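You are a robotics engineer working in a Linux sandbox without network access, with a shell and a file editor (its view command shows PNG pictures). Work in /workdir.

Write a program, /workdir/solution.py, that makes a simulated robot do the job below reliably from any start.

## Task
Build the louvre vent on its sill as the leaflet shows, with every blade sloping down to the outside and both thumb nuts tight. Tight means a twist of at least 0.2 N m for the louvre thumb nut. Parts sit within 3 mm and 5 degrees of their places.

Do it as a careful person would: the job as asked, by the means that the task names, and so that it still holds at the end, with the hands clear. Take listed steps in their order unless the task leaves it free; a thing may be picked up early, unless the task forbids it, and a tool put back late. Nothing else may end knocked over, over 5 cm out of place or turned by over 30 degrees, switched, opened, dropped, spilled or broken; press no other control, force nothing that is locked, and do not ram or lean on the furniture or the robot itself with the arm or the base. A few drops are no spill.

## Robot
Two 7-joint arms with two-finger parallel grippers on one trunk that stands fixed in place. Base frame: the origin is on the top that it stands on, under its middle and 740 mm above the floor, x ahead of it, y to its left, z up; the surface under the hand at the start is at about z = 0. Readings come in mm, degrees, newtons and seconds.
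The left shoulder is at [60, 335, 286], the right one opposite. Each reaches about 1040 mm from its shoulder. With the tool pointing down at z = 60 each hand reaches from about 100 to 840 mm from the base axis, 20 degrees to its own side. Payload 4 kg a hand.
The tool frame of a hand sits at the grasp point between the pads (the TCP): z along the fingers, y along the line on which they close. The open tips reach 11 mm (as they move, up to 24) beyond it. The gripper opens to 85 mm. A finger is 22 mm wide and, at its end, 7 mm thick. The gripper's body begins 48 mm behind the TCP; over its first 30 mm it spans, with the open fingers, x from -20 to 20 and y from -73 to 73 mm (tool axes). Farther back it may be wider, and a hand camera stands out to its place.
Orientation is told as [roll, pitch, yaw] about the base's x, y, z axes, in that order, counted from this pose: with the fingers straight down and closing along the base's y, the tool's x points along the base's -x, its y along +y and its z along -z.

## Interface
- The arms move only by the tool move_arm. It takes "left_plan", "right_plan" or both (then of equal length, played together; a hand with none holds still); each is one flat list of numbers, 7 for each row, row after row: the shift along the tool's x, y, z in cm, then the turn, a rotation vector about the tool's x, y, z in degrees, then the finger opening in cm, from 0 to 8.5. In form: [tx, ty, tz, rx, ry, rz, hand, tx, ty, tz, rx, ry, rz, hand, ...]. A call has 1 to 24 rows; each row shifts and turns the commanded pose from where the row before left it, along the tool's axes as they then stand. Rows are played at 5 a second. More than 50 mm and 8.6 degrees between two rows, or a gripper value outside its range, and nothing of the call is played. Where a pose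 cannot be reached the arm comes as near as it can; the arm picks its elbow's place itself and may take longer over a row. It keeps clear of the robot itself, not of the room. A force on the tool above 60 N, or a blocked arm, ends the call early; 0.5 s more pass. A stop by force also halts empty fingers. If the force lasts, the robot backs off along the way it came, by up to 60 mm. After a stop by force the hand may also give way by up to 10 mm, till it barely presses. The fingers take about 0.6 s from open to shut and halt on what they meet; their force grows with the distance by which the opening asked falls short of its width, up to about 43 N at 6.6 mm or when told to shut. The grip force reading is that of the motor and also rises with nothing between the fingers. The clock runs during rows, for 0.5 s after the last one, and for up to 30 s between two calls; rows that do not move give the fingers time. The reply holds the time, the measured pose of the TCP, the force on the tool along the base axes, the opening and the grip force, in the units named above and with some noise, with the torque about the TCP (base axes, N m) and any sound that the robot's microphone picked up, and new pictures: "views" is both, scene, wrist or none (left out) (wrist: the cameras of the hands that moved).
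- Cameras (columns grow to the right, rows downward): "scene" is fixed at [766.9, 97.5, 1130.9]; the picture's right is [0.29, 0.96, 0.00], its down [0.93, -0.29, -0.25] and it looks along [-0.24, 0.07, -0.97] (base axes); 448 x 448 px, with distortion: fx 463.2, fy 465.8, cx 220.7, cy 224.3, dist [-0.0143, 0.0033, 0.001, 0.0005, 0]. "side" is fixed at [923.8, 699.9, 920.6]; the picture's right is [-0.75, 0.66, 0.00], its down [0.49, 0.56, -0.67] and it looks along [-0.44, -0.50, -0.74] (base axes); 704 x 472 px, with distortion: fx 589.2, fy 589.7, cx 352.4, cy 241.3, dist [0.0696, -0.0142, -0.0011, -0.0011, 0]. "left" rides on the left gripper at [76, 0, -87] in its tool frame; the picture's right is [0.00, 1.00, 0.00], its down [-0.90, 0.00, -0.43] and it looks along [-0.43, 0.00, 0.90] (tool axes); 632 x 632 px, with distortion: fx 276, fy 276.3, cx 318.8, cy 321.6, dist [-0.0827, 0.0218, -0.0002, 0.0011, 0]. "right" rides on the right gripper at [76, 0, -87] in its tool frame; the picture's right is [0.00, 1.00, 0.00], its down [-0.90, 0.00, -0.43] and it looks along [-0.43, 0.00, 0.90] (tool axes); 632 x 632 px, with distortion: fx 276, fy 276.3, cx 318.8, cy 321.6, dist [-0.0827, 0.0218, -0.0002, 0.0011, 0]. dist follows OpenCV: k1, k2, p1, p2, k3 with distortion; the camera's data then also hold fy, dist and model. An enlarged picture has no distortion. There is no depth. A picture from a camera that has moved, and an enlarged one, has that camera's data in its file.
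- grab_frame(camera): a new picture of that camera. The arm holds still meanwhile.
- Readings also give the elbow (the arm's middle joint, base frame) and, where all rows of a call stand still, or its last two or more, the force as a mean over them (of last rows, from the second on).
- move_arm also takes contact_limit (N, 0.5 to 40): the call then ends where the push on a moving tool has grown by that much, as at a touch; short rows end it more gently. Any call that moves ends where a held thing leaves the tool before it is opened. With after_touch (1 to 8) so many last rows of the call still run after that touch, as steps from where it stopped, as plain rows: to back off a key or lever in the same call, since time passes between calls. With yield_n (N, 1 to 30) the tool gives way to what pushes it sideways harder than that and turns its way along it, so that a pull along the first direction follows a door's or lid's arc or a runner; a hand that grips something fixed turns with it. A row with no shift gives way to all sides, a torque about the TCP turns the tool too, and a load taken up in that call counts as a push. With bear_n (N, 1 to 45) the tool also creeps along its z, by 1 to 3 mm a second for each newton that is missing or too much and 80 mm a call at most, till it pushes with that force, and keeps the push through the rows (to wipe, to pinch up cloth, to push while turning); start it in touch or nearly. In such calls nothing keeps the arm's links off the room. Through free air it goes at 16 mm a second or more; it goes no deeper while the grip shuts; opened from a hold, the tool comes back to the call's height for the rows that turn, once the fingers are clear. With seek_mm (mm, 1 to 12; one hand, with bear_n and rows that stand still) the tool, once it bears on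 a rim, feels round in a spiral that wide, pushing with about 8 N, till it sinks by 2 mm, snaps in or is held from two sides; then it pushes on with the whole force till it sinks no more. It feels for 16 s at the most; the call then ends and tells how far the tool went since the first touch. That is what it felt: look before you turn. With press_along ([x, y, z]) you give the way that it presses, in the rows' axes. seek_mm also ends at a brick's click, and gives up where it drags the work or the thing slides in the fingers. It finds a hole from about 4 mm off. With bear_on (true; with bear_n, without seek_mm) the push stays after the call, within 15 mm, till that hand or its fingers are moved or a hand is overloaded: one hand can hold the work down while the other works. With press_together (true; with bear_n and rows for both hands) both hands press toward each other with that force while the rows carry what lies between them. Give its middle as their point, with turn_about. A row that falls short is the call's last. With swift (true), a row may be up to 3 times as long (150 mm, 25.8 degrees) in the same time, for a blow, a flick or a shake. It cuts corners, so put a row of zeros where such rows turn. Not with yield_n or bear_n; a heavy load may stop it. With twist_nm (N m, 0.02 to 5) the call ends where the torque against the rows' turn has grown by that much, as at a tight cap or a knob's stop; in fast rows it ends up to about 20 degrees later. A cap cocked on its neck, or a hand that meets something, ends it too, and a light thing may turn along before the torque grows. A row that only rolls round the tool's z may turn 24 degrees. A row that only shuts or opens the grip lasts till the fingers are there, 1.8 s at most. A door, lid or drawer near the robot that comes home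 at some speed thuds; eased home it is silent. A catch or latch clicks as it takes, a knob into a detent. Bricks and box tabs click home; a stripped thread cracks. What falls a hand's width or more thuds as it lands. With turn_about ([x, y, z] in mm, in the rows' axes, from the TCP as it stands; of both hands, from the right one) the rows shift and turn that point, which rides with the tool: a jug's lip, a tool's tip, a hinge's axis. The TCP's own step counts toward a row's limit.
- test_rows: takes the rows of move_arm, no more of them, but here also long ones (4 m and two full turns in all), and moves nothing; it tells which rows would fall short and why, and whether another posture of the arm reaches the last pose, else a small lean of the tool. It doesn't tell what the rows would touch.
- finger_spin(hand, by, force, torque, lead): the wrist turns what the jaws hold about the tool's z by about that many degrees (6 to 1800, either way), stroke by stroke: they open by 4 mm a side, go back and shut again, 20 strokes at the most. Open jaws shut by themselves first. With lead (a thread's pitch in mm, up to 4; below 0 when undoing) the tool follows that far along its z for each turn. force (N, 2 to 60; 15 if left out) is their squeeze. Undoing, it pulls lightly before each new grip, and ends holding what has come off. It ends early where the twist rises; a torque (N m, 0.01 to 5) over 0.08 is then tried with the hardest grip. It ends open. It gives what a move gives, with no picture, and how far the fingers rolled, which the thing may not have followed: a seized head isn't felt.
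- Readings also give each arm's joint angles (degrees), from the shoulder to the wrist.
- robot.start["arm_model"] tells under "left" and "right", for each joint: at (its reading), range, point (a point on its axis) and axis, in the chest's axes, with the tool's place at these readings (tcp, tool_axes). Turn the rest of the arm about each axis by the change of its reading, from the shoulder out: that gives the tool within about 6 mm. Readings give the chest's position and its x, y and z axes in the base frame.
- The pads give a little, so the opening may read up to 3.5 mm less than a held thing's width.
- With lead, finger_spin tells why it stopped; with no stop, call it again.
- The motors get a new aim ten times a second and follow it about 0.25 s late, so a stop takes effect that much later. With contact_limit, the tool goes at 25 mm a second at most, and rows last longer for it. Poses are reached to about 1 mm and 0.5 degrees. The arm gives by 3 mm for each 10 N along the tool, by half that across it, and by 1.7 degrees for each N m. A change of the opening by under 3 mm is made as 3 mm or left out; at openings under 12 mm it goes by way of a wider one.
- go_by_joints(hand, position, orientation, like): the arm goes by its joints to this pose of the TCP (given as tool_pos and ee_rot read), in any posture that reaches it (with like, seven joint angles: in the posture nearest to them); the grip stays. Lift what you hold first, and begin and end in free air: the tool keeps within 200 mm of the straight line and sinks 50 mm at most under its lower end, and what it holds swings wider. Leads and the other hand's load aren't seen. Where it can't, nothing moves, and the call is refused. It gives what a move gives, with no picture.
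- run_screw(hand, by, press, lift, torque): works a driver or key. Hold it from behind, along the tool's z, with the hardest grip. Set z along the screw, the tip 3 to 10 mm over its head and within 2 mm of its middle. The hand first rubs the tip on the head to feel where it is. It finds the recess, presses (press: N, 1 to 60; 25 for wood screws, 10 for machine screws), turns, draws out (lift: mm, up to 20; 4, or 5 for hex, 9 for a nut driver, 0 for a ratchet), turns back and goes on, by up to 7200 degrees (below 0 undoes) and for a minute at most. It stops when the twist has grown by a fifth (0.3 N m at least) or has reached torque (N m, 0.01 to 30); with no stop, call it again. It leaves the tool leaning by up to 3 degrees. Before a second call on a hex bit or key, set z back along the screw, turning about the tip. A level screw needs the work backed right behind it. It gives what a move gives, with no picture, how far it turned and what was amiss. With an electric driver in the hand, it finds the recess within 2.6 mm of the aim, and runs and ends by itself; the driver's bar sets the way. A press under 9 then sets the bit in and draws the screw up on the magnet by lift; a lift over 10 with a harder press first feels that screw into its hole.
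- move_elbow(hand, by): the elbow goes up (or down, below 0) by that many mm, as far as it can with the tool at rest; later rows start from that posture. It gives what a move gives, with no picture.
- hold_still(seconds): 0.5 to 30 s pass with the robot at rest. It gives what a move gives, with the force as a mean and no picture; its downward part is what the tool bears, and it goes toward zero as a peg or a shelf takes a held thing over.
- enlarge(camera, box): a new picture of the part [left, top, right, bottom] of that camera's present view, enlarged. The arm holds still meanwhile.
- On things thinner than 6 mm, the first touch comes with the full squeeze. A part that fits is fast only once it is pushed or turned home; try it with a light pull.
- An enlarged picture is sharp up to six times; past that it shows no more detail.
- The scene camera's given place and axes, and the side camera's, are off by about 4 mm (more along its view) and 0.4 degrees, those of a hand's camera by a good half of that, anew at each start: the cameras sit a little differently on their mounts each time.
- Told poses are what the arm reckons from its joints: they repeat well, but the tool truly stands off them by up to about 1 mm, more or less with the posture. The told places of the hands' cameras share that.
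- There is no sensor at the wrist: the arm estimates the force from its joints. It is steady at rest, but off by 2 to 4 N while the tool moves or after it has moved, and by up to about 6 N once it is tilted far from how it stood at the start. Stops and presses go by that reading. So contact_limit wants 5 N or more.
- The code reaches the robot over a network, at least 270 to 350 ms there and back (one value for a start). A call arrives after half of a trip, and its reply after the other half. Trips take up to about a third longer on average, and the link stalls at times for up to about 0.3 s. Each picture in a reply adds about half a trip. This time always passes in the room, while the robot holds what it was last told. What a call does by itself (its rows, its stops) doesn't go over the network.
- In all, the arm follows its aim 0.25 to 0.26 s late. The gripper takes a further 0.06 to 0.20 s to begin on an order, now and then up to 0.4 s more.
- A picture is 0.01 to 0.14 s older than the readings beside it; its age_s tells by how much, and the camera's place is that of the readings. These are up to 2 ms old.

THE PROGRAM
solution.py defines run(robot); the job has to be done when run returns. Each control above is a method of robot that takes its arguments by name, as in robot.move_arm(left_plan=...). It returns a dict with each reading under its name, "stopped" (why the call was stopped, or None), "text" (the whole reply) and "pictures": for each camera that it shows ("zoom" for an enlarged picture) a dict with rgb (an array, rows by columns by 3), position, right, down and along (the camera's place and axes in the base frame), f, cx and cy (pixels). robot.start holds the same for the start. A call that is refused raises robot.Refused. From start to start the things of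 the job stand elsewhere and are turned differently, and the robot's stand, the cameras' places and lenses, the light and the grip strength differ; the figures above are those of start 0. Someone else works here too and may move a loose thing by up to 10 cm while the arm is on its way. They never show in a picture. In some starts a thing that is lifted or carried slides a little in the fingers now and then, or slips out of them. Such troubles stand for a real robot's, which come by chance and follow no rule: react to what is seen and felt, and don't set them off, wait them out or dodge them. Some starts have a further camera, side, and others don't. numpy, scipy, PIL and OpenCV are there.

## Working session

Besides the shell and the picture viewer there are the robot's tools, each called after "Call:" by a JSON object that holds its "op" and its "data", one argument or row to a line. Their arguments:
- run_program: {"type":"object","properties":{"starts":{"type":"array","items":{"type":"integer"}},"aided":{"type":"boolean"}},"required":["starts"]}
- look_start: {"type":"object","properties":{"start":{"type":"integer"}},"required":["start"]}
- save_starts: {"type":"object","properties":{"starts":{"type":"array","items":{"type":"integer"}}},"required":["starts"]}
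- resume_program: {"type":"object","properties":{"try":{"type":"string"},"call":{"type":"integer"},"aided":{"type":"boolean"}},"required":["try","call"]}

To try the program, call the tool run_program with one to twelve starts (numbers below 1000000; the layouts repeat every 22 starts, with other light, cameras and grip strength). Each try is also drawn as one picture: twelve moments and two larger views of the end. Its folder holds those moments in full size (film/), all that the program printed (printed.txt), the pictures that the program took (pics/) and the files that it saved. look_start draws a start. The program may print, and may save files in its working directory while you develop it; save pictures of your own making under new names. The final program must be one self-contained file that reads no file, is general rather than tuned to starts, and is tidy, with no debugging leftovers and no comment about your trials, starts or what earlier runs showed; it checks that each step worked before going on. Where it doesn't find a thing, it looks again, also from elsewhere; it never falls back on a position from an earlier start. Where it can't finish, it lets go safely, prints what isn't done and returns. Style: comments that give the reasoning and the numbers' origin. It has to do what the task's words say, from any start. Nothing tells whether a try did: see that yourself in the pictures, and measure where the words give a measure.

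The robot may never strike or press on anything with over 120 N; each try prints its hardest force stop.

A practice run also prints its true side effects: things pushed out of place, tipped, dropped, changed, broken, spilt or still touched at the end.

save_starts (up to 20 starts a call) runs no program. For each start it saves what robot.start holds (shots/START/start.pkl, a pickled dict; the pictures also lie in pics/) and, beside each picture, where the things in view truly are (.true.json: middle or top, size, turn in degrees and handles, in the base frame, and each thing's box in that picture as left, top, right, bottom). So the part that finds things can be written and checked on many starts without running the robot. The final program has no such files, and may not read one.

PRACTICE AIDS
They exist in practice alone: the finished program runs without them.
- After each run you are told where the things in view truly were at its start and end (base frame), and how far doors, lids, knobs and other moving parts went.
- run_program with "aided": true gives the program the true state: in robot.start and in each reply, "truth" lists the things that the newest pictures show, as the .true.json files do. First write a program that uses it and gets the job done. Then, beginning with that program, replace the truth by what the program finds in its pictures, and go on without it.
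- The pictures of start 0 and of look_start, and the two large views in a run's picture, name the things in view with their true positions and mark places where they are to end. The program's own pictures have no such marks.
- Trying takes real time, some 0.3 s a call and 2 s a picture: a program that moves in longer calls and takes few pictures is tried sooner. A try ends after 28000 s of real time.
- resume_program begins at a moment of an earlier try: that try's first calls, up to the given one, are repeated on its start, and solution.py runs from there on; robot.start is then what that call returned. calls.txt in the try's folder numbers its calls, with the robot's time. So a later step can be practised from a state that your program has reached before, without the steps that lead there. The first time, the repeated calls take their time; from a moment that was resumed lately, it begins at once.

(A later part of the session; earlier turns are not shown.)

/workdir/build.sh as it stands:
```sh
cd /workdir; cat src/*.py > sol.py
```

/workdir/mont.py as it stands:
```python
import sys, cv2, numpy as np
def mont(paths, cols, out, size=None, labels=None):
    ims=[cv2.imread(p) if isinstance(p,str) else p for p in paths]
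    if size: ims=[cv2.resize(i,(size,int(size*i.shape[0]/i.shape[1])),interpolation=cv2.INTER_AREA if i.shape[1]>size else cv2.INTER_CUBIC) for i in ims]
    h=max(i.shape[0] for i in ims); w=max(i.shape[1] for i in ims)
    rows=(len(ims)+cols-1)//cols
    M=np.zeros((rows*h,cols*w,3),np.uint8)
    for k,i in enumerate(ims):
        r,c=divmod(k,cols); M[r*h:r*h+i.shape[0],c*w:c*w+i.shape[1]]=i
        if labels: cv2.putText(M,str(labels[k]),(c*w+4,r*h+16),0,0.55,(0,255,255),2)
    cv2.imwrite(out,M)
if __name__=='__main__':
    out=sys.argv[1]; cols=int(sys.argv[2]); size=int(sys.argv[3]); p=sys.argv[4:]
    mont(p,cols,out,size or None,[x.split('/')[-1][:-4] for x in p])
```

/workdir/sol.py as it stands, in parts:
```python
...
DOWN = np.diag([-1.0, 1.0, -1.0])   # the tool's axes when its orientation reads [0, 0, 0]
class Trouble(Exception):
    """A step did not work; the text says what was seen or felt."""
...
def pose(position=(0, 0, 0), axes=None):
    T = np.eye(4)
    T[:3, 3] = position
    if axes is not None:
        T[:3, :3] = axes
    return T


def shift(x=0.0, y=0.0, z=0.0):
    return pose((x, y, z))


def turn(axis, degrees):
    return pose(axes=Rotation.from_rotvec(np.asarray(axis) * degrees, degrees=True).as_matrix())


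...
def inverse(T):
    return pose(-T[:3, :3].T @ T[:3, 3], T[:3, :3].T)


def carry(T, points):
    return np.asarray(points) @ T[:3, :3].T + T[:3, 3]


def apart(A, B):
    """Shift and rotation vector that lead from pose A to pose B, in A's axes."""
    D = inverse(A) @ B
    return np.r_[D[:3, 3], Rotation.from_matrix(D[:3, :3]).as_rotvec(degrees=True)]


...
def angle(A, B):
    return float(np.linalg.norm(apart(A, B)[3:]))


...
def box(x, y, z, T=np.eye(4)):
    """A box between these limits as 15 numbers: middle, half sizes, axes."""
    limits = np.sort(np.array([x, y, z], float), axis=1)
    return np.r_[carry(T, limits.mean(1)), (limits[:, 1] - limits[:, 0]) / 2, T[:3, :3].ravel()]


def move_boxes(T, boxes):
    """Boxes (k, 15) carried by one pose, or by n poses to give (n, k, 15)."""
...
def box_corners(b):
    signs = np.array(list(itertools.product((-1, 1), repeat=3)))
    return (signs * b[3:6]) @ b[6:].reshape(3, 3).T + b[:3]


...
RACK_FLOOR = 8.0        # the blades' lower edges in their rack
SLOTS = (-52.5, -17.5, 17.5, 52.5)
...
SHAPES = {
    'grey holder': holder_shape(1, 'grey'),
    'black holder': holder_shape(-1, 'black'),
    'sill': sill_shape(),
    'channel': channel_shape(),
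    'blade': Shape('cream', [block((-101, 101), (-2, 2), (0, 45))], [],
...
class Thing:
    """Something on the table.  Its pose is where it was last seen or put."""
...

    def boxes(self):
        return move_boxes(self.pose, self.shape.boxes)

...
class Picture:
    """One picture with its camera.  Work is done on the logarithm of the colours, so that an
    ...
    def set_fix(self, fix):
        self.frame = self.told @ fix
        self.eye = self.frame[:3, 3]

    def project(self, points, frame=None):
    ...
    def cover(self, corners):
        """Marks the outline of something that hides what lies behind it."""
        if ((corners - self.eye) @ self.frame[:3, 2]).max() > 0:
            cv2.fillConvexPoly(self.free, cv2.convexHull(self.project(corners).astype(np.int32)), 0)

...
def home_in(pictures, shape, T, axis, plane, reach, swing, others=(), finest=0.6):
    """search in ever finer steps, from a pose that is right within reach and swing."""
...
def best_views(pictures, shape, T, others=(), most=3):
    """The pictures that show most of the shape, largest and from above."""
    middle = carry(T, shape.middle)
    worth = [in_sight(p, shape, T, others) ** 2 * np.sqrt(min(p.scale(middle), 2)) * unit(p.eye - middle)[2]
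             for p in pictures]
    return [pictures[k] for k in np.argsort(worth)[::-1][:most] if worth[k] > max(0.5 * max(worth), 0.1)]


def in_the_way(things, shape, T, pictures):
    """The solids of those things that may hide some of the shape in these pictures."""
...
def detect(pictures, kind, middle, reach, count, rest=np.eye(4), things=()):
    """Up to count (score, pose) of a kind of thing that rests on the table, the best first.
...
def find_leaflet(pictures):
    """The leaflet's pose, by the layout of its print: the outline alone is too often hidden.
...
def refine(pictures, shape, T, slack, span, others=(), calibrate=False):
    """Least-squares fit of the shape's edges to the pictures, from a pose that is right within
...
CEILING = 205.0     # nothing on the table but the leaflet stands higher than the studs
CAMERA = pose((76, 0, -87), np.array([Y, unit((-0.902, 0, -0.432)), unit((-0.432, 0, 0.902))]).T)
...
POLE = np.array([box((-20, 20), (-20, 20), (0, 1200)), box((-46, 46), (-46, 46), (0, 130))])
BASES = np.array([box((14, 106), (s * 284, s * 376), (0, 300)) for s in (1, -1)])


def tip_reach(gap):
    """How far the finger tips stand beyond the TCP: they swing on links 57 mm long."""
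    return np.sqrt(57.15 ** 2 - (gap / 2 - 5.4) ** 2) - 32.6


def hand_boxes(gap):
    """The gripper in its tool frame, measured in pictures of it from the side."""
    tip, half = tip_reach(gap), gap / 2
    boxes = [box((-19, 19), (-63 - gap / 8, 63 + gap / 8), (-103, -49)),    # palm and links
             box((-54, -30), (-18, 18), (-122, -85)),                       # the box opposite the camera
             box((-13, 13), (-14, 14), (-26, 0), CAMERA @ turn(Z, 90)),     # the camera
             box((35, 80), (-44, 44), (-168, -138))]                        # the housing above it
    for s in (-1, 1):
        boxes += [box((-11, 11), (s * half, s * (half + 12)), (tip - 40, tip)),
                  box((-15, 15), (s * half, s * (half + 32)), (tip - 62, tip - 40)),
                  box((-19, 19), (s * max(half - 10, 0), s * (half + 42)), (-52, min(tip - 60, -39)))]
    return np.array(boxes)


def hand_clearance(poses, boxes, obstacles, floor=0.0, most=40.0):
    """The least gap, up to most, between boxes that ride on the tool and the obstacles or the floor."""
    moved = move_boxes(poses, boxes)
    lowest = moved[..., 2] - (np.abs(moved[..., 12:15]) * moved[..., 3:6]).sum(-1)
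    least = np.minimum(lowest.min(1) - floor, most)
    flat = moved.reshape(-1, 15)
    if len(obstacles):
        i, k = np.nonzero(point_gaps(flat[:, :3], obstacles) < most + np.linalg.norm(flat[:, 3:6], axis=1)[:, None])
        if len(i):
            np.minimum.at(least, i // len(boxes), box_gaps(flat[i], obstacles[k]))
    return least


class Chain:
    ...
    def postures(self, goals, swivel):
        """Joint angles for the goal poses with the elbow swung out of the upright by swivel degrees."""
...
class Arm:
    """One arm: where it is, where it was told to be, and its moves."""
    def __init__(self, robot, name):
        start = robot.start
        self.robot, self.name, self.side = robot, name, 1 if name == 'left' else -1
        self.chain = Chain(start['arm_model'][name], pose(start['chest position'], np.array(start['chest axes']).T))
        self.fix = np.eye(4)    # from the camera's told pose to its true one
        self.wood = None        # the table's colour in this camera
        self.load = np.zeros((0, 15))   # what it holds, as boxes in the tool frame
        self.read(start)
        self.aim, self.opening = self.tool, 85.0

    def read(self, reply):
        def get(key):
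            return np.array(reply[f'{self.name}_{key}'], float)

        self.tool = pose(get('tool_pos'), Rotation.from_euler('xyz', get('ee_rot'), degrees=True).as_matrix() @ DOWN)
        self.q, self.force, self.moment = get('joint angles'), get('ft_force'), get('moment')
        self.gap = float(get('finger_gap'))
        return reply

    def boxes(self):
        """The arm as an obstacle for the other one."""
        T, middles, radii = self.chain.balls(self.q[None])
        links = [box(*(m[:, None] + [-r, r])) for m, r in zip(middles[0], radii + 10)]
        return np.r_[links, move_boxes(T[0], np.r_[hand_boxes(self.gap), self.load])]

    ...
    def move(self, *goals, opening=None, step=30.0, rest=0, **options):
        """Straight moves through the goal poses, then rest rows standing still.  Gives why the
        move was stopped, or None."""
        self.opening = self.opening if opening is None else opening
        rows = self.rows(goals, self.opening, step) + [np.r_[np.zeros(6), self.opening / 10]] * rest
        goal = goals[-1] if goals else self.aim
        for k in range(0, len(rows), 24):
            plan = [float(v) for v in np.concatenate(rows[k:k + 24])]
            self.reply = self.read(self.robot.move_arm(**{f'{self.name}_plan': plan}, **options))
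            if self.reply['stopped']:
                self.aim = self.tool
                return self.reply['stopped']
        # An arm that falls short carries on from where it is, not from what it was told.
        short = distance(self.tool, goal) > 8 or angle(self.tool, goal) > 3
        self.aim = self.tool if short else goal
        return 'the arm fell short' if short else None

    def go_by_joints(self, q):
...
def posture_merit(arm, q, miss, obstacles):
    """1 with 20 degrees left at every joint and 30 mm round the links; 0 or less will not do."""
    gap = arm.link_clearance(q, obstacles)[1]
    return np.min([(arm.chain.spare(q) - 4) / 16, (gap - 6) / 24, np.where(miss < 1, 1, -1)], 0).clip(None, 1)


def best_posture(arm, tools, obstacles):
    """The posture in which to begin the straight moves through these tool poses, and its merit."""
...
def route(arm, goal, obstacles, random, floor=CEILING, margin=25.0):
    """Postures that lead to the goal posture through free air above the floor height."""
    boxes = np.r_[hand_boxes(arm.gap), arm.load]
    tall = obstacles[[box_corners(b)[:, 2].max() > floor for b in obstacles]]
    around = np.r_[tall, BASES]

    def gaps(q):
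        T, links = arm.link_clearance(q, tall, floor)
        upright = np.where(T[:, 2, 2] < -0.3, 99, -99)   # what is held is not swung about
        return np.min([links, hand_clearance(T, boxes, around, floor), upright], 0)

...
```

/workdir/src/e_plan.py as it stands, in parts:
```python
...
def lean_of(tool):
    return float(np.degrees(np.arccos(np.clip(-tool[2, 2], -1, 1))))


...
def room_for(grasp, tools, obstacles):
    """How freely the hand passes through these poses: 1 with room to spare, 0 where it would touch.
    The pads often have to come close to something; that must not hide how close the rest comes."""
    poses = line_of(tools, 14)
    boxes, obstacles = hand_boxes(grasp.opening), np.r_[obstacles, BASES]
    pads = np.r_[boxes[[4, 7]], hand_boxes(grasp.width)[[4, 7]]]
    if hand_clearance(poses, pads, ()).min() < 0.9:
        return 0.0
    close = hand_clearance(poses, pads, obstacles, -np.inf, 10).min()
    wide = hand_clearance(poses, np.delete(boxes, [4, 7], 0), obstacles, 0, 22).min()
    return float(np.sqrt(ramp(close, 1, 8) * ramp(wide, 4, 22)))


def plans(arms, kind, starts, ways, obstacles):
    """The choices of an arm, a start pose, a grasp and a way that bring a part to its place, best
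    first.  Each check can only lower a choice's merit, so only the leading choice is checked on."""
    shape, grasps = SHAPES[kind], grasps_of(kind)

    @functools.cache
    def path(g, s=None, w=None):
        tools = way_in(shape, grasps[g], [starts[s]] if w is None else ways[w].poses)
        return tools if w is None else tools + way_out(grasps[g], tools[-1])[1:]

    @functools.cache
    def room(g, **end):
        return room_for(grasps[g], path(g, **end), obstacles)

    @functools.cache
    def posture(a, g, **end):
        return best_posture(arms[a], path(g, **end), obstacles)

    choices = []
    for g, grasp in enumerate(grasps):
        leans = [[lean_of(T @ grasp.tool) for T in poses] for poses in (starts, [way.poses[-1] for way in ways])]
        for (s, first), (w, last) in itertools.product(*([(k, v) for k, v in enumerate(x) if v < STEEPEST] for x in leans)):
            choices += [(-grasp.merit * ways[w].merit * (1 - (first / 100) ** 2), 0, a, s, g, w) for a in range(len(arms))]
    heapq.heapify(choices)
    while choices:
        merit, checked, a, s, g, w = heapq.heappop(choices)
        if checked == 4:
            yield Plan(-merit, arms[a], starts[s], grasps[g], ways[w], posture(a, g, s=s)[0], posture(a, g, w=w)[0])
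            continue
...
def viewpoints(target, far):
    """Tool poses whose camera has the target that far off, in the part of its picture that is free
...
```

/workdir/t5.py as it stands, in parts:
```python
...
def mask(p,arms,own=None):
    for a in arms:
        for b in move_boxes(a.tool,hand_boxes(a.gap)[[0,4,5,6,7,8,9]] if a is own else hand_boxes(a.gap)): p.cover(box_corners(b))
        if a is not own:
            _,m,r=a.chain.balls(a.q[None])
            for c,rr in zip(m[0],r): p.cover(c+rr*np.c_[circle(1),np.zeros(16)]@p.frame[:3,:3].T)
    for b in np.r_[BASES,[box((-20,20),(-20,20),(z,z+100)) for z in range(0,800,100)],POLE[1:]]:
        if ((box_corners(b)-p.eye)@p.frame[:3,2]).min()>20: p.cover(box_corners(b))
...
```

```bash
cd /workdir && python3 - <<'EOF'
s=open('/workdir/src/d_arm.py').read()
a=s.index('def hand_boxes('); b=s.index('def hand_clearance(')
s=s[:a]+'''@functools.cache
def hand_boxes(gap):
    """The gripper in its tool frame, measured in pictures of it from the side.  The first two
    boxes are the pads; the first seven are what its own camera sees."""
    tip, half = tip_reach(gap), gap / 2
    return np.array([box((-11, 11), (s * half, s * (half + 12)), (tip - 40, tip)) for s in (-1, 1)] + [
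        box((-15, 15), (s * half, s * (half + 32)), (tip - 62, tip - 40)) for s in (-1, 1)] + [
        box((-19, 19), (s * max(half - 10, 0), s * (half + 42)), (-52, min(tip - 60, -39))) for s in (-1, 1)] + [
        box((-19, 19), (-63 - gap / 8, 63 + gap / 8), (-103, -49)),     # palm and links
        box((-54, -30), (-18, 18), (-122, -85)),                        # the box opposite the camera
        box((-13, 13), (-14, 14), (-26, 0), CAMERA @ turn(Z, 90)),      # the camera
        box((-38, 72), (-12, 12), (-135, -100)),                        # its stalk
        box((35, 80), (-44, 44), (-168, -138))])                        # the housing above it


'''+s[b:]
s=s.replace("""BASES = np.array([box((14, 106), (s * 284, s * 376), (0, 300)) for s in (1, -1)])
""","""BASES = np.array([box((14, 106), (s * 284, s * 376), (0, 300)) for s in (1, -1)])
# The arm that is not at work waits out to its own side, well above the table.
PARKED = {s: pose((117, s * 655, 380), turn(Z, 180)[:3, :3] @ DOWN) for s in (1, -1)}
PARKING = {s: box((0, 170), (s * 265, s * 730), (230, 770))[None] for s in (1, -1)}
""")
s=s.replace("""        self.fix = np.eye(4)    # from the camera's told pose to its true one
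        self.wood = None        # the table's colour in this camera
        self.load = np.zeros((0, 15))   # what it holds, as boxes in the tool frame
        self.read(start)
        self.aim, self.opening = self.tool, 85.0
""","""        self.lens = Picture(start['pictures'][name])
        self.fix = np.eye(4)    # from the camera's told pose to its true one
        self.wood = None        # the table's colour in this camera
        self.offset = np.eye(4)         # from the tool's readings to where its camera's place puts it
        self.load = np.zeros((0, 15))   # what it holds, as boxes in the tool frame
        self.parked = False
        self.read(start)
        self.aim, self.opening = self.tool, 85.0
""")
s=s.replace("""        self.tool = pose(get('tool_pos'), Rotation.from_euler('xyz', get('ee_rot'), degrees=True).as_matrix() @ DOWN)
""","""        axes = Rotation.from_euler('xyz', get('ee_rot'), degrees=True).as_matrix() @ DOWN
        self.tool = self.offset @ pose(get('tool_pos'), axes)
""")
s=s.replace("""    def boxes(self):
        \"\"\"The arm as an obstacle""",'''    def picture(self, around=None):
        """A new picture from the hand's camera; with around, an enlargement that takes in these points."""
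        if around is None:
            reply = self.robot.grab_frame(camera=self.name)
        else:
            uv = self.lens.project(around, self.tool @ CAMERA).clip(0, self.lens.size)
            half = np.clip(np.ptp(uv, axis=0).max() / 2 + 12, 53, self.lens.size.min() / 2)    # 53: six times
            middle = np.clip((uv.min(0) + uv.max(0)) / 2, half, self.lens.size - half)
            reply = self.robot.enlarge(camera=self.name, box=[int(v) for v in np.r_[middle - half, middle + half]])
        picture = Picture(reply['pictures'][self.name if around is None else 'zoom'], self.wood, self.fix)
        self.wood = picture.wood if self.wood is None else self.wood
        # The tool's readings and the camera's told place differ by about a millimetre that changes
        # slowly with the posture.  Things are placed by pictures, so the camera's word holds.
        self.read(reply)
        change = pose(carry(picture.told, -CAMERA[:3, 3] @ CAMERA[:3, :3]) - self.tool[:3, 3])
        self.offset, self.tool, self.aim = change @ self.offset, change @ self.tool, change @ self.aim
        return picture

    def boxes(self):
        """The arm as an obstacle''')
s=s.replace("np.r_[hand_boxes(self.gap), self.load]","np.r_[hand_boxes(round(self.gap)), self.load]").replace("np.r_[hand_boxes(arm.gap), arm.load]","np.r_[hand_boxes(round(arm.gap)), arm.load]")
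s=s.replace("""        self.aim = self.tool
        if self.reply['stopped'] or""","""        self.aim, self.parked = self.tool, False
        if self.reply['stopped'] or""")
open('/workdir/src/d_arm.py','w').write(s)
s=open('/workdir/src/e_plan.py').read()
s=s.replace("boxes[[4, 7]], hand_boxes(grasp.width)[[4, 7]]","boxes[:2], hand_boxes(grasp.width)[:2]").replace("np.delete(boxes, [4, 7], 0)","boxes[2:]")
s=s.replace("""        return best_posture(arms[a], path(g, **end), obstacles)
""","""        other = PARKING[-arms[a].side]
        q, merit = best_posture(arms[a], path(g, **end), np.r_[obstacles, other])
        return q, merit * room_for(grasps[g], path(g, **end), other, 0)
""")
s=s.replace("room_for(grasps[g], path(g, **end), obstacles)","room_for(grasps[g], path(g, **end), np.r_[obstacles, BASES])").replace("    boxes, obstacles = hand_boxes(grasp.opening), np.r_[obstacles, BASES]\n","    boxes = hand_boxes(grasp.opening)\n").replace("other, 0)","other)")
open('/workdir/src/e_plan.py','w').write(s)
EOF
sed -i 's/\[\[0,4,5,6,7,8,9\]\]/[:7]/' t5.py
cat > src/f_job.py <<'EOF'
# ------------------------------------------------------------------------------ knowing the table

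KIT = {'channel': 2, 'head': 1, 'grey holder': 4, 'black holder': 4, 'nut': 2}
LEAFLET_TOP = 265.0


class Table:
    """What is where on the table, and the arms' ways above it."""

    def __init__(self, robot):
        self.robot = robot
        self.arms = [Arm(robot, 'left'), Arm(robot, 'right')]
        self.random = np.random.default_rng(0)
        self.things = []        # all that is known, but for what a hand holds
        self.loose = []         # those of them that are still to be fitted
        self.floor = LEAFLET_TOP    # the height that travel keeps above; lower once the leaflet is found
        self.sill = None

    def others(self, thing):
        return [t for t in self.things if t is not thing]

    def obstacles(self, without=None):
        return np.concatenate([POLE] + [t.boxes() for t in self.others(without)])

    def other_arm(self, arm):
        return self.arms[arm is self.arms[0]]

    def travel(self, arm, posture):
        """Takes the arm to a posture above all things, the other arm having made room."""
        self.park(self.other_arm(arm))
        self.swing(arm, posture)

    def swing(self, arm, posture):
        obstacles = np.r_[self.obstacles(), self.other_arm(arm).boxes()]
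        for q in route(arm, posture, obstacles, self.random, self.floor):
            arm.go_by_joints(q)

    def park(self, arm):
        if not arm.parked:
            self.swing(arm, best_posture(arm, [PARKED[arm.side]], POLE)[0])
            arm.parked = True

    def mask(self, picture, own=None):
        """Marks where the robot hides the table in a picture, taken by the own arm or a fixed camera."""
        for arm in self.arms:
            hand = hand_boxes(round(arm.gap))
            boxes = move_boxes(arm.tool, np.r_[hand[:7], arm.load]) if arm is own else arm.boxes()
            pole = [box((-20, 20), (-20, 20), (z, z + 100)) for z in range(0, 800, 100)]
            for b in np.r_[boxes, BASES, POLE[1:], pole]:
                picture.cover(box_corners(b))
        return picture

    def look(self, arm, around=None):
        return self.mask(arm.picture(around), arm)

    def view(self, arm, target, far, used):
        """A picture of the target from that far, with the hand turned as unlike the used tool
        poses as it can be; the new pose is added to them.  None if the arm cannot get there."""
        obstacles = np.r_[self.obstacles(), PARKING[-arm.side]]
        poses = viewpoints(target, far)
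        poses = poses[hand_clearance(poses, np.r_[hand_boxes(85), arm.load], np.r_[obstacles, BASES], self.floor) > 28]
        if not len(poses):
            return None
        q, miss = arm.chain.postures(poses, np.zeros(len(poses)))
        merit = posture_merit(arm, q, miss, obstacles)
        fresh = [min([angle(T, U) for U in used] + [120]) if used else 120 - lean_of(T) - abs(p[6]) / 20 for T, p in zip(poses, q)]
        best = np.argmax(merit.clip(0) * (np.array(fresh) + 1))
        if merit[best] < 0.3:
            return None
        self.travel(arm, q[best])
        used.append(poses[best])
        return self.look(arm)

    def survey(self):
        """Finds the sill, the leaflet and all parts, and the cameras' true seats on the hands."""
        for arm in self.arms:
            if arm.tool[2, 3] < 330:
                arm.move(pose(np.r_[arm.tool[:2, 3], 330], arm.tool[:3, :3]), contact_limit=15)
        # A picture from 460 mm up takes in half a metre square or more: four cover what the arms reach.
        seen = {arm: [self.view(arm, np.array([x, arm.side * y, 0]), 460, []) for x, y in ((280, 130), (480, 330))]
                for arm in self.arms}
        seen = {arm: [p for p in pictures if p] for arm, pictures in seen.items()}
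        pictures = sum(seen.values(), [])
        found = detect(pictures, 'sill', (350, 0), 550, 1)
        if not found:
            raise Trouble('the sill is nowhere to be seen')
        self.sill = Thing('sill', found[0][1])
        self.things.append(self.sill)
        for arm in self.arms[::-1]:
            used = []
            close = [self.view(arm, self.sill.middle(), 330, used) for _ in range(4)]
            seen[arm] += [p for p in close if p]
            self.calibrate(arm, seen[arm])
        pictures = sum(seen.values(), [])
        leaflet, lead = find_leaflet(pictures)
        leaflet, share = refine(pictures, SHAPES['leaflet'], leaflet, (8, 8, 0, 0, 0, 3), 14)
        self.note('leaflet', lead, share)
        self.things.append(Thing('leaflet', leaflet))
        self.floor = CEILING
        for kind, count in [('rack', 1), *KIT.items()]:
            found = detect(pictures, kind, self.sill.middle(), 560, count + 1, things=self.things)
            self.note(kind, [round(s, 2) for s, _ in found])
            for score, T in found[:count]:
                self.things.append(Thing(kind, T))
                if kind == 'rack':
                    self.things += [Thing('blade', T @ shift(0, y, RACK_FLOOR)) for y in SLOTS]
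        self.loose = [t for t in self.things if t.kind in KIT or t.kind == 'blade']
        for part in self.loose:
            self.locate(part, best_views(pictures, part.shape, part.pose, self.hiding(part, pictures)), 4)

    def calibrate(self, arm, pictures):
        """Fits the sill and the camera's seat together: seen from all sides, only the true seat
        puts the sill in one place."""
        shape = self.sill.shape
        fits = []
        for flip in (0, 180):
            for picture in pictures:
                picture.set_fix(np.eye(4))
            T = home_in(pictures, shape, self.sill.pose @ turn(Z, flip), Z, (X, Y), 9, 2, finest=1.5)[1]
            T, share = refine(pictures, shape, T, (5, 5, 0.5, 0, 0, 2), 8, calibrate=True)
            fits.append((share, T, inverse(pictures[0].told) @ pictures[0].frame))
        share, self.sill.pose, arm.fix = max(fits, key=lambda f: f[0])
        self.note('calibration', arm.name, [f[0] for f in fits], apart(np.eye(4), self.sill.pose), apart(np.eye(4), arm.fix))
        for picture in pictures:
            picture.set_fix(arm.fix)

    def note(self, *what):
        pass

    def hiding(self, thing, pictures):
        return in_the_way(self.others(thing), thing.shape, thing.pose, pictures)

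    def locate(self, part, pictures, reach):
        """Fits a resting part within reach of where it was.  False if it is not there."""
        if not pictures:
            return False
        others = self.hiding(part, pictures)
        swing = 0 if part.kind == 'nut' else np.degrees(reach / part.shape.radius)
        score, T = home_in(pictures, part.shape, part.pose, Z, (X, Y), reach, swing, others)
        upright = np.abs(T[2, :3])
        T, share = refine(pictures, part.shape, T, np.r_[2 * (1 - upright), 2 * upright * (swing > 0)], 2, others)
        self.note('locate', part.kind, score, share, apart(part.pose, T))
        if score > 0.25 and share > 0.6:
            part.pose = T
            return True
        return False


EOF
cat > src/z_dev.py <<'EOF'
# ---- development only
import pickle, time
np.set_printoptions(precision=2, suppress=True, linewidth=200)
def note(self, *what):
    print('   ', *[round(float(w), 2) if isinstance(w, (float, np.floating)) else w for w in what], flush=True)
Table.note = note

class Logged:
    def __init__(s, robot):
        s.r, s.start, s.n = robot, robot.start, 0
    def __getattr__(s, name):
        if name.startswith('_'): raise AttributeError(name)
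        def call(**kw):
            o = getattr(s.r, name)(**kw); s.n += 1
            h = kw.get('hand') or kw.get('camera') or ('left' if 'left_plan' in kw else 'right')
            extra = {k: v for k, v in kw.items() if k not in ('hand', 'camera', 'left_plan', 'right_plan', 'position', 'orientation', 'like', 'box')}
            if name == 'go_by_joints': extra['dq'] = round(np.abs(np.array(kw['like']) - o[h + '_joint angles']).max())
            if name in ('grab_frame', 'enlarge'): print(f'#{s.n} {name} {h}')
            else: print(f"#{s.n} {o['time_s']:.0f}s {name} {h}", extra, o[h + '_tool_pos'], o[h + '_ee_rot'], 'F', o[h + '_ft_force'], 'M', o[h + '_moment'], 'gap', o[h + '_finger_gap'], o[h + '_grip_force'], o['stopped'] or '', flush=True)
            if name == 'finger_spin' or 'sound' in o['text']: print('      TEXT', o['text'].split('chest axes')[-1][40:].replace('\n', ' | '), [l for l in o['text'].split('\n') if 'sound' in l])
            return o
        return call

def run(robot):
    t0 = time.time()
    table = Table(Logged(robot))
    table.survey()
    for t in table.things: print(t.kind, t.middle(), round(apart(np.eye(4), t.pose)[5], 1))
    print('wall', time.time() - t0, time.process_time())
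    arm = table.arms[0]
    T = arm.aim
    for d in ((20, 0, 0), (20.5, 0, 0), (21, 0, 0), (21, 0.5, 0), (21, 1, 0), (21, 1, -2), (20, 0, -10), (20, 0, -10)):
        arm.move(shift(*d) @ T); print('err', (arm.tool - arm.aim)[:3, 3])
    arm.move(rest=5); print('err', (arm.tool - arm.aim)[:3, 3])
    pickle.dump([(t.kind, t.pose) for t in table.things], open('things.pkl', 'wb'))
EOF
sh build.sh && cp sol.py solution.py
```

```text
(no output)
```

Call:
{"op": "run_program", "data": {
  "starts": [1]
}}

```text
start 1: the program crashed; ended at 20 s after 7 calls; force stops 0; side effects: none; picture: runs/011_start1/film.png
truly, at the start (base frame, mm): blade holder middle [574.0, -108.0, 20.0], turned 99.0 degrees; blade holder middle [353.0, 153.0, 20.0], turned 165.0 degrees; louvre blade middle [475.0, 4.0, 31.0], turned 135.0 degrees; blade holder middle [673.0, -238.0, 20.0], turned 133.0 degrees; blade holder middle [271.0, 207.0, 20.0], turned 136.0 degrees; louvre blade middle [450.0, -21.0, 31.0], turned 135.0 degrees; blade holder middle [524.0, -241.0, 20.0], turned 141.0 degrees; blade holder middle [218.0, 53.0, 20.0], turned 148.0 degrees; louvre blade middle [426.0, -46.0, 31.0], turned 135.0 degrees; blade holder middle [592.0, -289.0, 20.0], turned 128.0 degrees; blade holder middle [253.0, 140.0, 20.0], turned 146.0 degrees; louvre blade middle [401.0, -71.0, 31.0], turned 135.0 degrees; louvre head middle [172.0, 211.0, 6.0], turned -131.0 degrees; jamb channel middle [464.0, -302.0, 80.0], turned 102.0 degrees; jamb channel middle [141.0, -53.0, 80.0], turned -75.0 degrees; louvre thumb nut middle [745.0, -304.0, 8.0], turned 142.0 degrees
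truly, at the end (base frame, mm): blade holder middle [574.0, -108.0, 20.0], turned 99.0 degrees; blade holder middle [353.0, 153.0, 20.0], turned 165.0 degrees; louvre blade middle [475.0, 4.0, 31.0], turned 135.0 degrees; blade holder middle [673.0, -238.0, 20.0], turned 133.0 degrees; blade holder middle [271.0, 207.0, 20.0], turned 136.0 degrees; louvre blade middle [450.0, -21.0, 31.0], turned 135.0 degrees; blade holder middle [524.0, -241.0, 20.0], turned 141.0 degrees; blade holder middle [218.0, 53.0, 20.0], turned 148.0 degrees; louvre blade middle [426.0, -46.0, 31.0], turned 135.0 degrees; blade holder middle [592.0, -289.0, 20.0], turned 128.0 degrees; blade holder middle [253.0, 140.0, 20.0], turned 146.0 degrees; louvre blade middle [401.0, -71.0, 31.0], turned 135.0 degrees; louvre head middle [172.0, 211.0, 6.0], turned -131.0 degrees; jamb channel middle [464.0, -302.0, 80.0], turned 102.0 degrees; jamb channel middle [141.0, -53.0, 80.0], turned -75.0 degrees; louvre thumb nut middle [745.0, -304.0, 8.0], turned 142.0 degrees
#1 2s move_arm left {'contact_limit': 15} [542.5, 26.6, 330.9] [0.0, 0.0, 0.0] F [0.5, 0.3, -1.7] M [-0.03, 0.08, -0.1] gap 85.0 0.0 
#2 4s move_arm right {'contact_limit': 15} [417.3, -349.0, 329.8] [0.0, -0.1, 0.0] F [0.5, 0.7, -2.1] M [-0.03, 0.08, 0.08] gap 85.0 0.0 
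#3 7s go_by_joints right {'dq': 2} [366.5, -567.6, 465.8] [5.8, -12.3, -102.6] F [1.7, 2.8, -0.5] M [-0.41, 0.16, -0.09] gap 85.0 0.0 
#4 10s go_by_joints right {'dq': 10} [116.3, -654.6, 379.8] [0.1, 0.2, 179.9] F [0.9, 1.0, -0.4] M [-0.05, 0.04, 0.0] gap 85.0 0.0 
#5 14s go_by_joints left {'dq': 1} [332.9, 165.0, 610.1] [-19.2, -10.8, 49.1] F [0.9, -1.5, -1.4] M [0.28, 0.08, -0.03] gap 85.0 0.0 
#6 20s go_by_joints left {'dq': 2} [235.5, 174.5, 363.6] [0.0, 7.8, 135.1] F [2.5, -1.5, 0.7] M [0.32, 0.38, -0.12] gap 85.0 0.1 
#7 grab_frame left
Traceback (most recent call last):
  File "solution.py", line 1347, in run
    table.survey()
    ~~~~~~~~~~~~^^
  File "solution.py", line 1252, in survey
    seen = {arm: [self.view(arm, np.array([x, arm.side * y, 0]), 460, []) for x, y in ((280, 130), (480, 330))]
                  ~~~~~~~~~^^^^^^^^^^^^^^^^^^^^^^^^^^^^^^^^^^^^^^^^^^^^^^
  File "solution.py", line 1244, in view
    return self.look(arm)
           ~~~~~~~~~^^^^^
  File "solution.py", line 1226, in look
    return self.mask(arm.picture(around), arm)
                     ~~~~~~~~~~~^^^^^^^^
  File "solution.py", line 861, in picture
    self.read(reply)
    ~~~~~~~~~^^^^^^^
  File "solution.py", line 842, in read
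    axes = Rotation.from_euler('xyz', get('ee_rot'), degrees=True).as_matrix() @ DOWN
                                      ~~~^^^^^^^^^^
  File "solution.py", line 840, in get
    return np.array(reply[f'{self.name}_{key}'], float)
                    ~~~~~^^^^^^^^^^^^^^^^^^^^^^
KeyError: 'left_ee_rot'
```

Call:
{"op": "run_program", "data": {
  "starts": [1]
}}

```text
start 1: the program ran to its end; ended at 152 s after 45 calls; force stops 0; side effects: none; picture: runs/012_start1/film.png
truly, at the start (base frame, mm): blade holder middle [574.0, -108.0, 20.0], turned 99.0 degrees; blade holder middle [353.0, 153.0, 20.0], turned 165.0 degrees; louvre blade middle [475.0, 4.0, 31.0], turned 135.0 degrees; blade holder middle [673.0, -238.0, 20.0], turned 133.0 degrees; blade holder middle [271.0, 207.0, 20.0], turned 136.0 degrees; louvre blade middle [450.0, -21.0, 31.0], turned 135.0 degrees; blade holder middle [524.0, -241.0, 20.0], turned 141.0 degrees; blade holder middle [218.0, 53.0, 20.0], turned 148.0 degrees; louvre blade middle [426.0, -46.0, 31.0], turned 135.0 degrees; blade holder middle [592.0, -289.0, 20.0], turned 128.0 degrees; blade holder middle [253.0, 140.0, 20.0], turned 146.0 degrees; louvre blade middle [401.0, -71.0, 31.0], turned 135.0 degrees; louvre head middle [172.0, 211.0, 6.0], turned -131.0 degrees; jamb channel middle [464.0, -302.0, 80.0], turned 102.0 degrees; jamb channel middle [141.0, -53.0, 80.0], turned -75.0 degrees; louvre thumb nut middle [745.0, -304.0, 8.0], turned 142.0 degrees
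truly, at the end (base frame, mm): blade holder middle [574.0, -108.0, 20.0], turned 99.0 degrees; blade holder middle [353.0, 153.0, 20.0], turned 165.0 degrees; louvre blade middle [475.0, 4.0, 31.0], turned 135.0 degrees; blade holder middle [673.0, -238.0, 20.0], turned 133.0 degrees; blade holder middle [271.0, 207.0, 20.0], turned 136.0 degrees; louvre blade middle [450.0, -21.0, 31.0], turned 135.0 degrees; blade holder middle [524.0, -241.0, 20.0], turned 141.0 degrees; blade holder middle [218.0, 53.0, 20.0], turned 148.0 degrees; louvre blade middle [426.0, -46.0, 31.0], turned 135.0 degrees; blade holder middle [592.0, -289.0, 20.0], turned 128.0 degrees; blade holder middle [253.0, 140.0, 20.0], turned 146.0 degrees; louvre blade middle [401.0, -71.0, 31.0], turned 135.0 degrees; louvre head middle [172.0, 211.0, 6.0], turned -131.0 degrees; jamb channel middle [464.0, -302.0, 80.0], turned 102.0 degrees; jamb channel middle [141.0, -53.0, 80.0], turned -75.0 degrees; louvre thumb nut middle [745.0, -304.0, 8.0], turned 142.0 degrees
cate black holder 0.63 0.93 [0.42 0.74 0.   0.   0.   0.75]
    locate black holder 0.65 0.97 [ 0.05  0.1  -0.   -0.    0.   -0.14]
    locate black holder 0.63 0.95 [-0.14  0.02  0.    0.    0.    0.64]
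    locate black holder 0.62 0.96 [ 0.27  0.19  0.    0.    0.   -0.5 ]
    locate nut 0.56 0.83 [-0.1   0.33  0.   -0.    0.   -0.  ]
    locate nut 0.34 0.84 [ 0.53  0.18 -0.   -0.   -0.   -0.  ]
sill [ 340.77 -125.93   99.16] 135.0
leaflet [ 419.67 -520.53  130.7 ] 116.6
rack [436.77 -32.93  30.5 ] -44.4
blade [400.41 -71.07  30.5 ] -44.5
blade [424.94 -46.07  30.5 ] -44.5
blade [449.24 -20.83  30.5 ] -44.5
blade [473.73   3.98  30.5 ] -44.5
channel [139.78 -53.61  80.  ] -74.8
channel [ 462.64 -301.96   80.  ] 101.7
head [170.13 210.82   6.  ] 49.4
grey holder [269.07 207.35  20.  ] 135.7
grey holder [252.19 139.53  20.  ] 146.5
grey holder [351.66 152.64  20.  ] 164.1
grey holder [217.28  52.76  20.  ] 148.2
black holder [ 671.88 -238.15   20.  ] 132.0
black holder [ 573.67 -107.89   20.  ] 98.8
black holder [ 522.82 -241.08   20.  ] 140.5
black holder [ 591.49 -289.8    20.  ] 127.9
nut [ 744.52 -303.69   11.  ] 30.0
nut [ 568.3  -412.04   11.  ] -30.0
wall 96.95012402534485 25.3670067
#37 142s move_arm left {} [405.0, -80.5, 332.3] [-0.2, 8.0, 45.0] F [-1.0, -1.2, -1.4] M [0.06, -0.15, 0.02] gap 85.0 0.1 
err [-0.3  0.7  0.8]
#38 143s move_arm left {} [405.2, -81.3, 332.1] [-0.2, 7.9, 45.0] F [-0.6, -0.8, -1.7] M [-0.01, -0.14, 0.02] gap 85.0 0.0 
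err [-0.6 -0.1  0.6]
#39 144s move_arm left {} [406.1, -81.0, 332.0] [-0.2, 7.9, 45.0] F [-0.8, -1.4, -1.6] M [0.1, -0.07, 0.03] gap 85.0 0.1 
err [-0.2  0.2  0.5]
#40 145s move_arm left {} [406.1, -81.1, 332.0] [-0.2, 7.9, 45.0] F [-0.9, -1.3, -1.8] M [0.09, -0.09, 0.03] gap 85.0 0.0 
err [-0.2 -0.4  0.5]
#41 146s move_arm left {} [405.7, -80.1, 332.0] [-0.2, 7.9, 45.0] F [-0.5, -1.6, -1.7] M [0.17, -0.09, -0.02] gap 85.0 0.0 
err [-0.6  0.1  0.5]
#42 148s move_arm left {} [405.8, -80.1, 329.8] [-0.2, 7.9, 45.0] F [-0.4, -1.2, -0.7] M [0.18, -0.12, 0.0] gap 85.0 0.1 
err [-0.5  0.1  0.3]
#43 148s move_arm left {} [405.1, -81.3, 322.1] [-0.2, 7.9, 45.0] F [1.6, 0.3, 0.3] M [-0.07, 0.17, -0.12] gap 85.0 0.1 
err [-0.2 -0.1  0.6]
#44 150s move_arm left {} [405.0, -81.1, 322.3] [-0.2, 7.9, 45.0] F [1.6, 0.4, 0.1] M [-0.13, 0.2, -0.07] gap 85.0 0.1 
err [-0.3  0.1  0.8]
#45 151s move_arm left {} [405.1, -81.1, 322.3] [-0.2, 7.9, 45.0] F [1.6, 0.3, 0.2] M [-0.11, 0.19, -0.07] gap 85.0 0.1 
err [-0.2  0.1  0.8]
```

```bash
cd /workdir && grep -v locate runs/012_start1/printed.txt | head -46 | cut -c1-170; python3 mont.py v/a.png 4 380 $(ls runs/012_start1/pics/*.png | grep -v 000_)
```

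```text
#1 2s move_arm left {'contact_limit': 15} [542.5, 26.6, 330.9] [0.0, 0.0, 0.0] F [0.5, 0.3, -1.7] M [-0.03, 0.08, -0.1] gap 85.0 0.0 
#2 4s move_arm right {'contact_limit': 15} [417.3, -349.0, 329.8] [0.0, -0.1, 0.0] F [0.5, 0.7, -2.1] M [-0.03, 0.08, 0.08] gap 85.0 0.0 
#3 7s go_by_joints right {'dq': 2} [365.8, -566.8, 465.9] [6.1, -12.2, -102.4] F [1.4, 2.5, -1.5] M [-0.42, 0.13, -0.03] gap 85.0 0.0 
#4 10s go_by_joints right {'dq': 7} [116.7, -654.9, 380.1] [0.2, 0.3, -179.9] F [0.9, 1.4, -0.4] M [-0.12, 0.04, -0.03] gap 85.0 0.0 
#5 14s go_by_joints left {'dq': 6} [332.7, 165.3, 609.8] [-19.3, -10.9, 49.1] F [1.0, -2.2, -1.2] M [0.35, 0.06, 0.07] gap 85.0 0.0 
#6 20s go_by_joints left {'dq': 2} [235.8, 174.3, 363.1] [-0.1, 7.8, 135.0] F [1.9, -1.6, 1.2] M [0.3, 0.21, -0.09] gap 85.0 0.1 
#7 grab_frame left
#8 23s go_by_joints left {'dq': 5} [417.4, 330.5, 363.0] [0.1, 7.9, 180.0] F [-0.4, -2.1, 1.6] M [0.34, -0.04, 0.01] gap 85.0 0.1 
#9 grab_frame left
#10 28s go_by_joints left {'dq': 13} [116.8, 655.1, 379.5] [0.0, 0.1, 179.8] F [3.4, 0.0, 0.3] M [-0.11, 0.4, -0.08] gap 85.0 0.2 
#11 32s go_by_joints right {'dq': 2} [325.4, -421.7, 376.2] [2.9, 2.8, -157.4] F [0.1, 0.2, 0.5] M [-0.08, -0.08, 0.17] gap 85.0 0.2 
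#12 36s go_by_joints right {'dq': 1} [235.8, -174.8, 363.4] [0.1, 8.1, -135.0] F [-0.1, 0.3, -0.5] M [-0.05, -0.04, 0.06] gap 85.0 0.0 
#13 grab_frame right
#14 39s go_by_joints right {'dq': 4} [417.1, -330.6, 363.5] [-0.1, 7.8, 179.8] F [-0.9, 2.0, -0.5] M [-0.48, -0.29, 0.0] gap 85.0 0.2 
#15 grab_frame right
#16 45s go_by_joints right {'dq': 3} [293.2, -171.5, 332.2] [0.0, 8.1, -135.0] F [1.9, 0.4, 0.1] M [-0.1, 0.19, 0.12] gap 85.0 0.0 
#17 grab_frame right
#18 54s go_by_joints right {'dq': 4} [401.8, -127.2, 332.6] [0.1, 8.1, -0.1] F [0.7, 0.2, -0.6] M [-0.08, -0.05, -0.07] gap 85.0 0.1 
#19 grab_frame right
#20 68s go_by_joints right {'dq': 1} [396.8, -164.3, 331.1] [14.1, -16.4, 89.2] F [0.8, 0.6, -0.8] M [-0.1, 0.1, 0.21] gap 85.0 0.0 
#21 grab_frame right
#22 78s go_by_joints right {'dq': 2} [325.2, -71.0, 333.7] [-7.2, -19.0, -44.2] F [-0.6, 0.8, -0.5] M [-0.26, -0.07, 0.04] gap 85.0 0.1 
#23 grab_frame right
    calibration right [0.8342737982289313, 0.5911895777008886] [ 338.26 -127.77   -0.06    0.      0.    135.01] [-0.15  0.42 -4.98  0.03 -0.1   0.39]
#24 84s go_by_joints right {'dq': 3} [390.1, -439.5, 354.7] [-4.1, -9.6, -112.7] F [-0.5, 1.0, -0.8] M [-0.17, -0.08, 0.11] gap 85.0 0.2 
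#25 88s go_by_joints right {'dq': 12} [116.8, -654.9, 380.5] [0.1, 0.0, -179.7] F [1.9, 1.4, -0.3] M [-0.08, 0.19, -0.13] gap 85.0 0.1 
#26 91s go_by_joints left {'dq': 1} [456.5, 399.2, 358.4] [-3.5, 2.2, 157.5] F [0.4, 1.0, 1.4] M [-0.11, 0.11, 0.07] gap 85.0 0.2 
#27 95s go_by_joints left {'dq': 3} [295.4, -81.2, 332.1] [-0.2, 8.2, 135.3] F [2.3, 1.1, -1.0] M [-0.2, 0.16, -0.13] gap 85.0 0.0 
#28 grab_frame left
#29 102s go_by_joints left {'dq': 3} [407.4, -9.7, 621.5] [27.7, -15.6, -116.0] F [1.7, -0.6, -1.1] M [-0.09, 0.1, -0.26] gap 85.0 0.1 
#30 104s go_by_joints left {'dq': 1} [398.7, -88.3, 330.0] [-14.2, -16.5, -89.2] F [0.6, -2.1, -0.1] M [0.06, 0.06, -0.11] gap 85.0 0.0 
#31 grab_frame left
#32 107s go_by_joints left {'dq': 2} [368.8, 12.8, 493.4] [5.1, -17.2, -119.3] F [1.1, -1.4, -2.7] M [-0.04, 0.1, -0.2] gap 85.0 0.1 
#33 118s go_by_joints left {'dq': 0} [287.0, -125.8, 334.7] [-0.2, -20.0, 0.2] F [0.6, 0.4, 0.1] M [-0.03, 0.07, -0.14] gap 85.0 0.1 
#34 grab_frame left
#35 121s go_by_joints left {'dq': 2} [385.3, -81.2, 331.5] [-0.1, 8.0, 45.1] F [-0.8, -1.3, 0.3] M [0.2, -0.21, -0.06] gap 85.0 0.0 
#36 grab_frame left
    calibration left [0.8885216291585003, 0.5729130513686667] [ 338.65 -128.05    0.16    0.     -0.    135.02] [ 0.1   1.1   0.02 -0.2  -0.06  0.04]
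    leaflet 1.36 0.56
    rack [0.69, 0.12]
    channel [0.66, 0.63, 0.15]
    head [0.65, 0.22]
    grey holder [0.58, 0.54, 0.54, 0.54]
    black holder [0.68, 0.65, 0.64, 0.64, 0.23]
    nut [0.61, 0.34, 0.18]
sill [ 340.77 -125.93   99.16] 135.0
```

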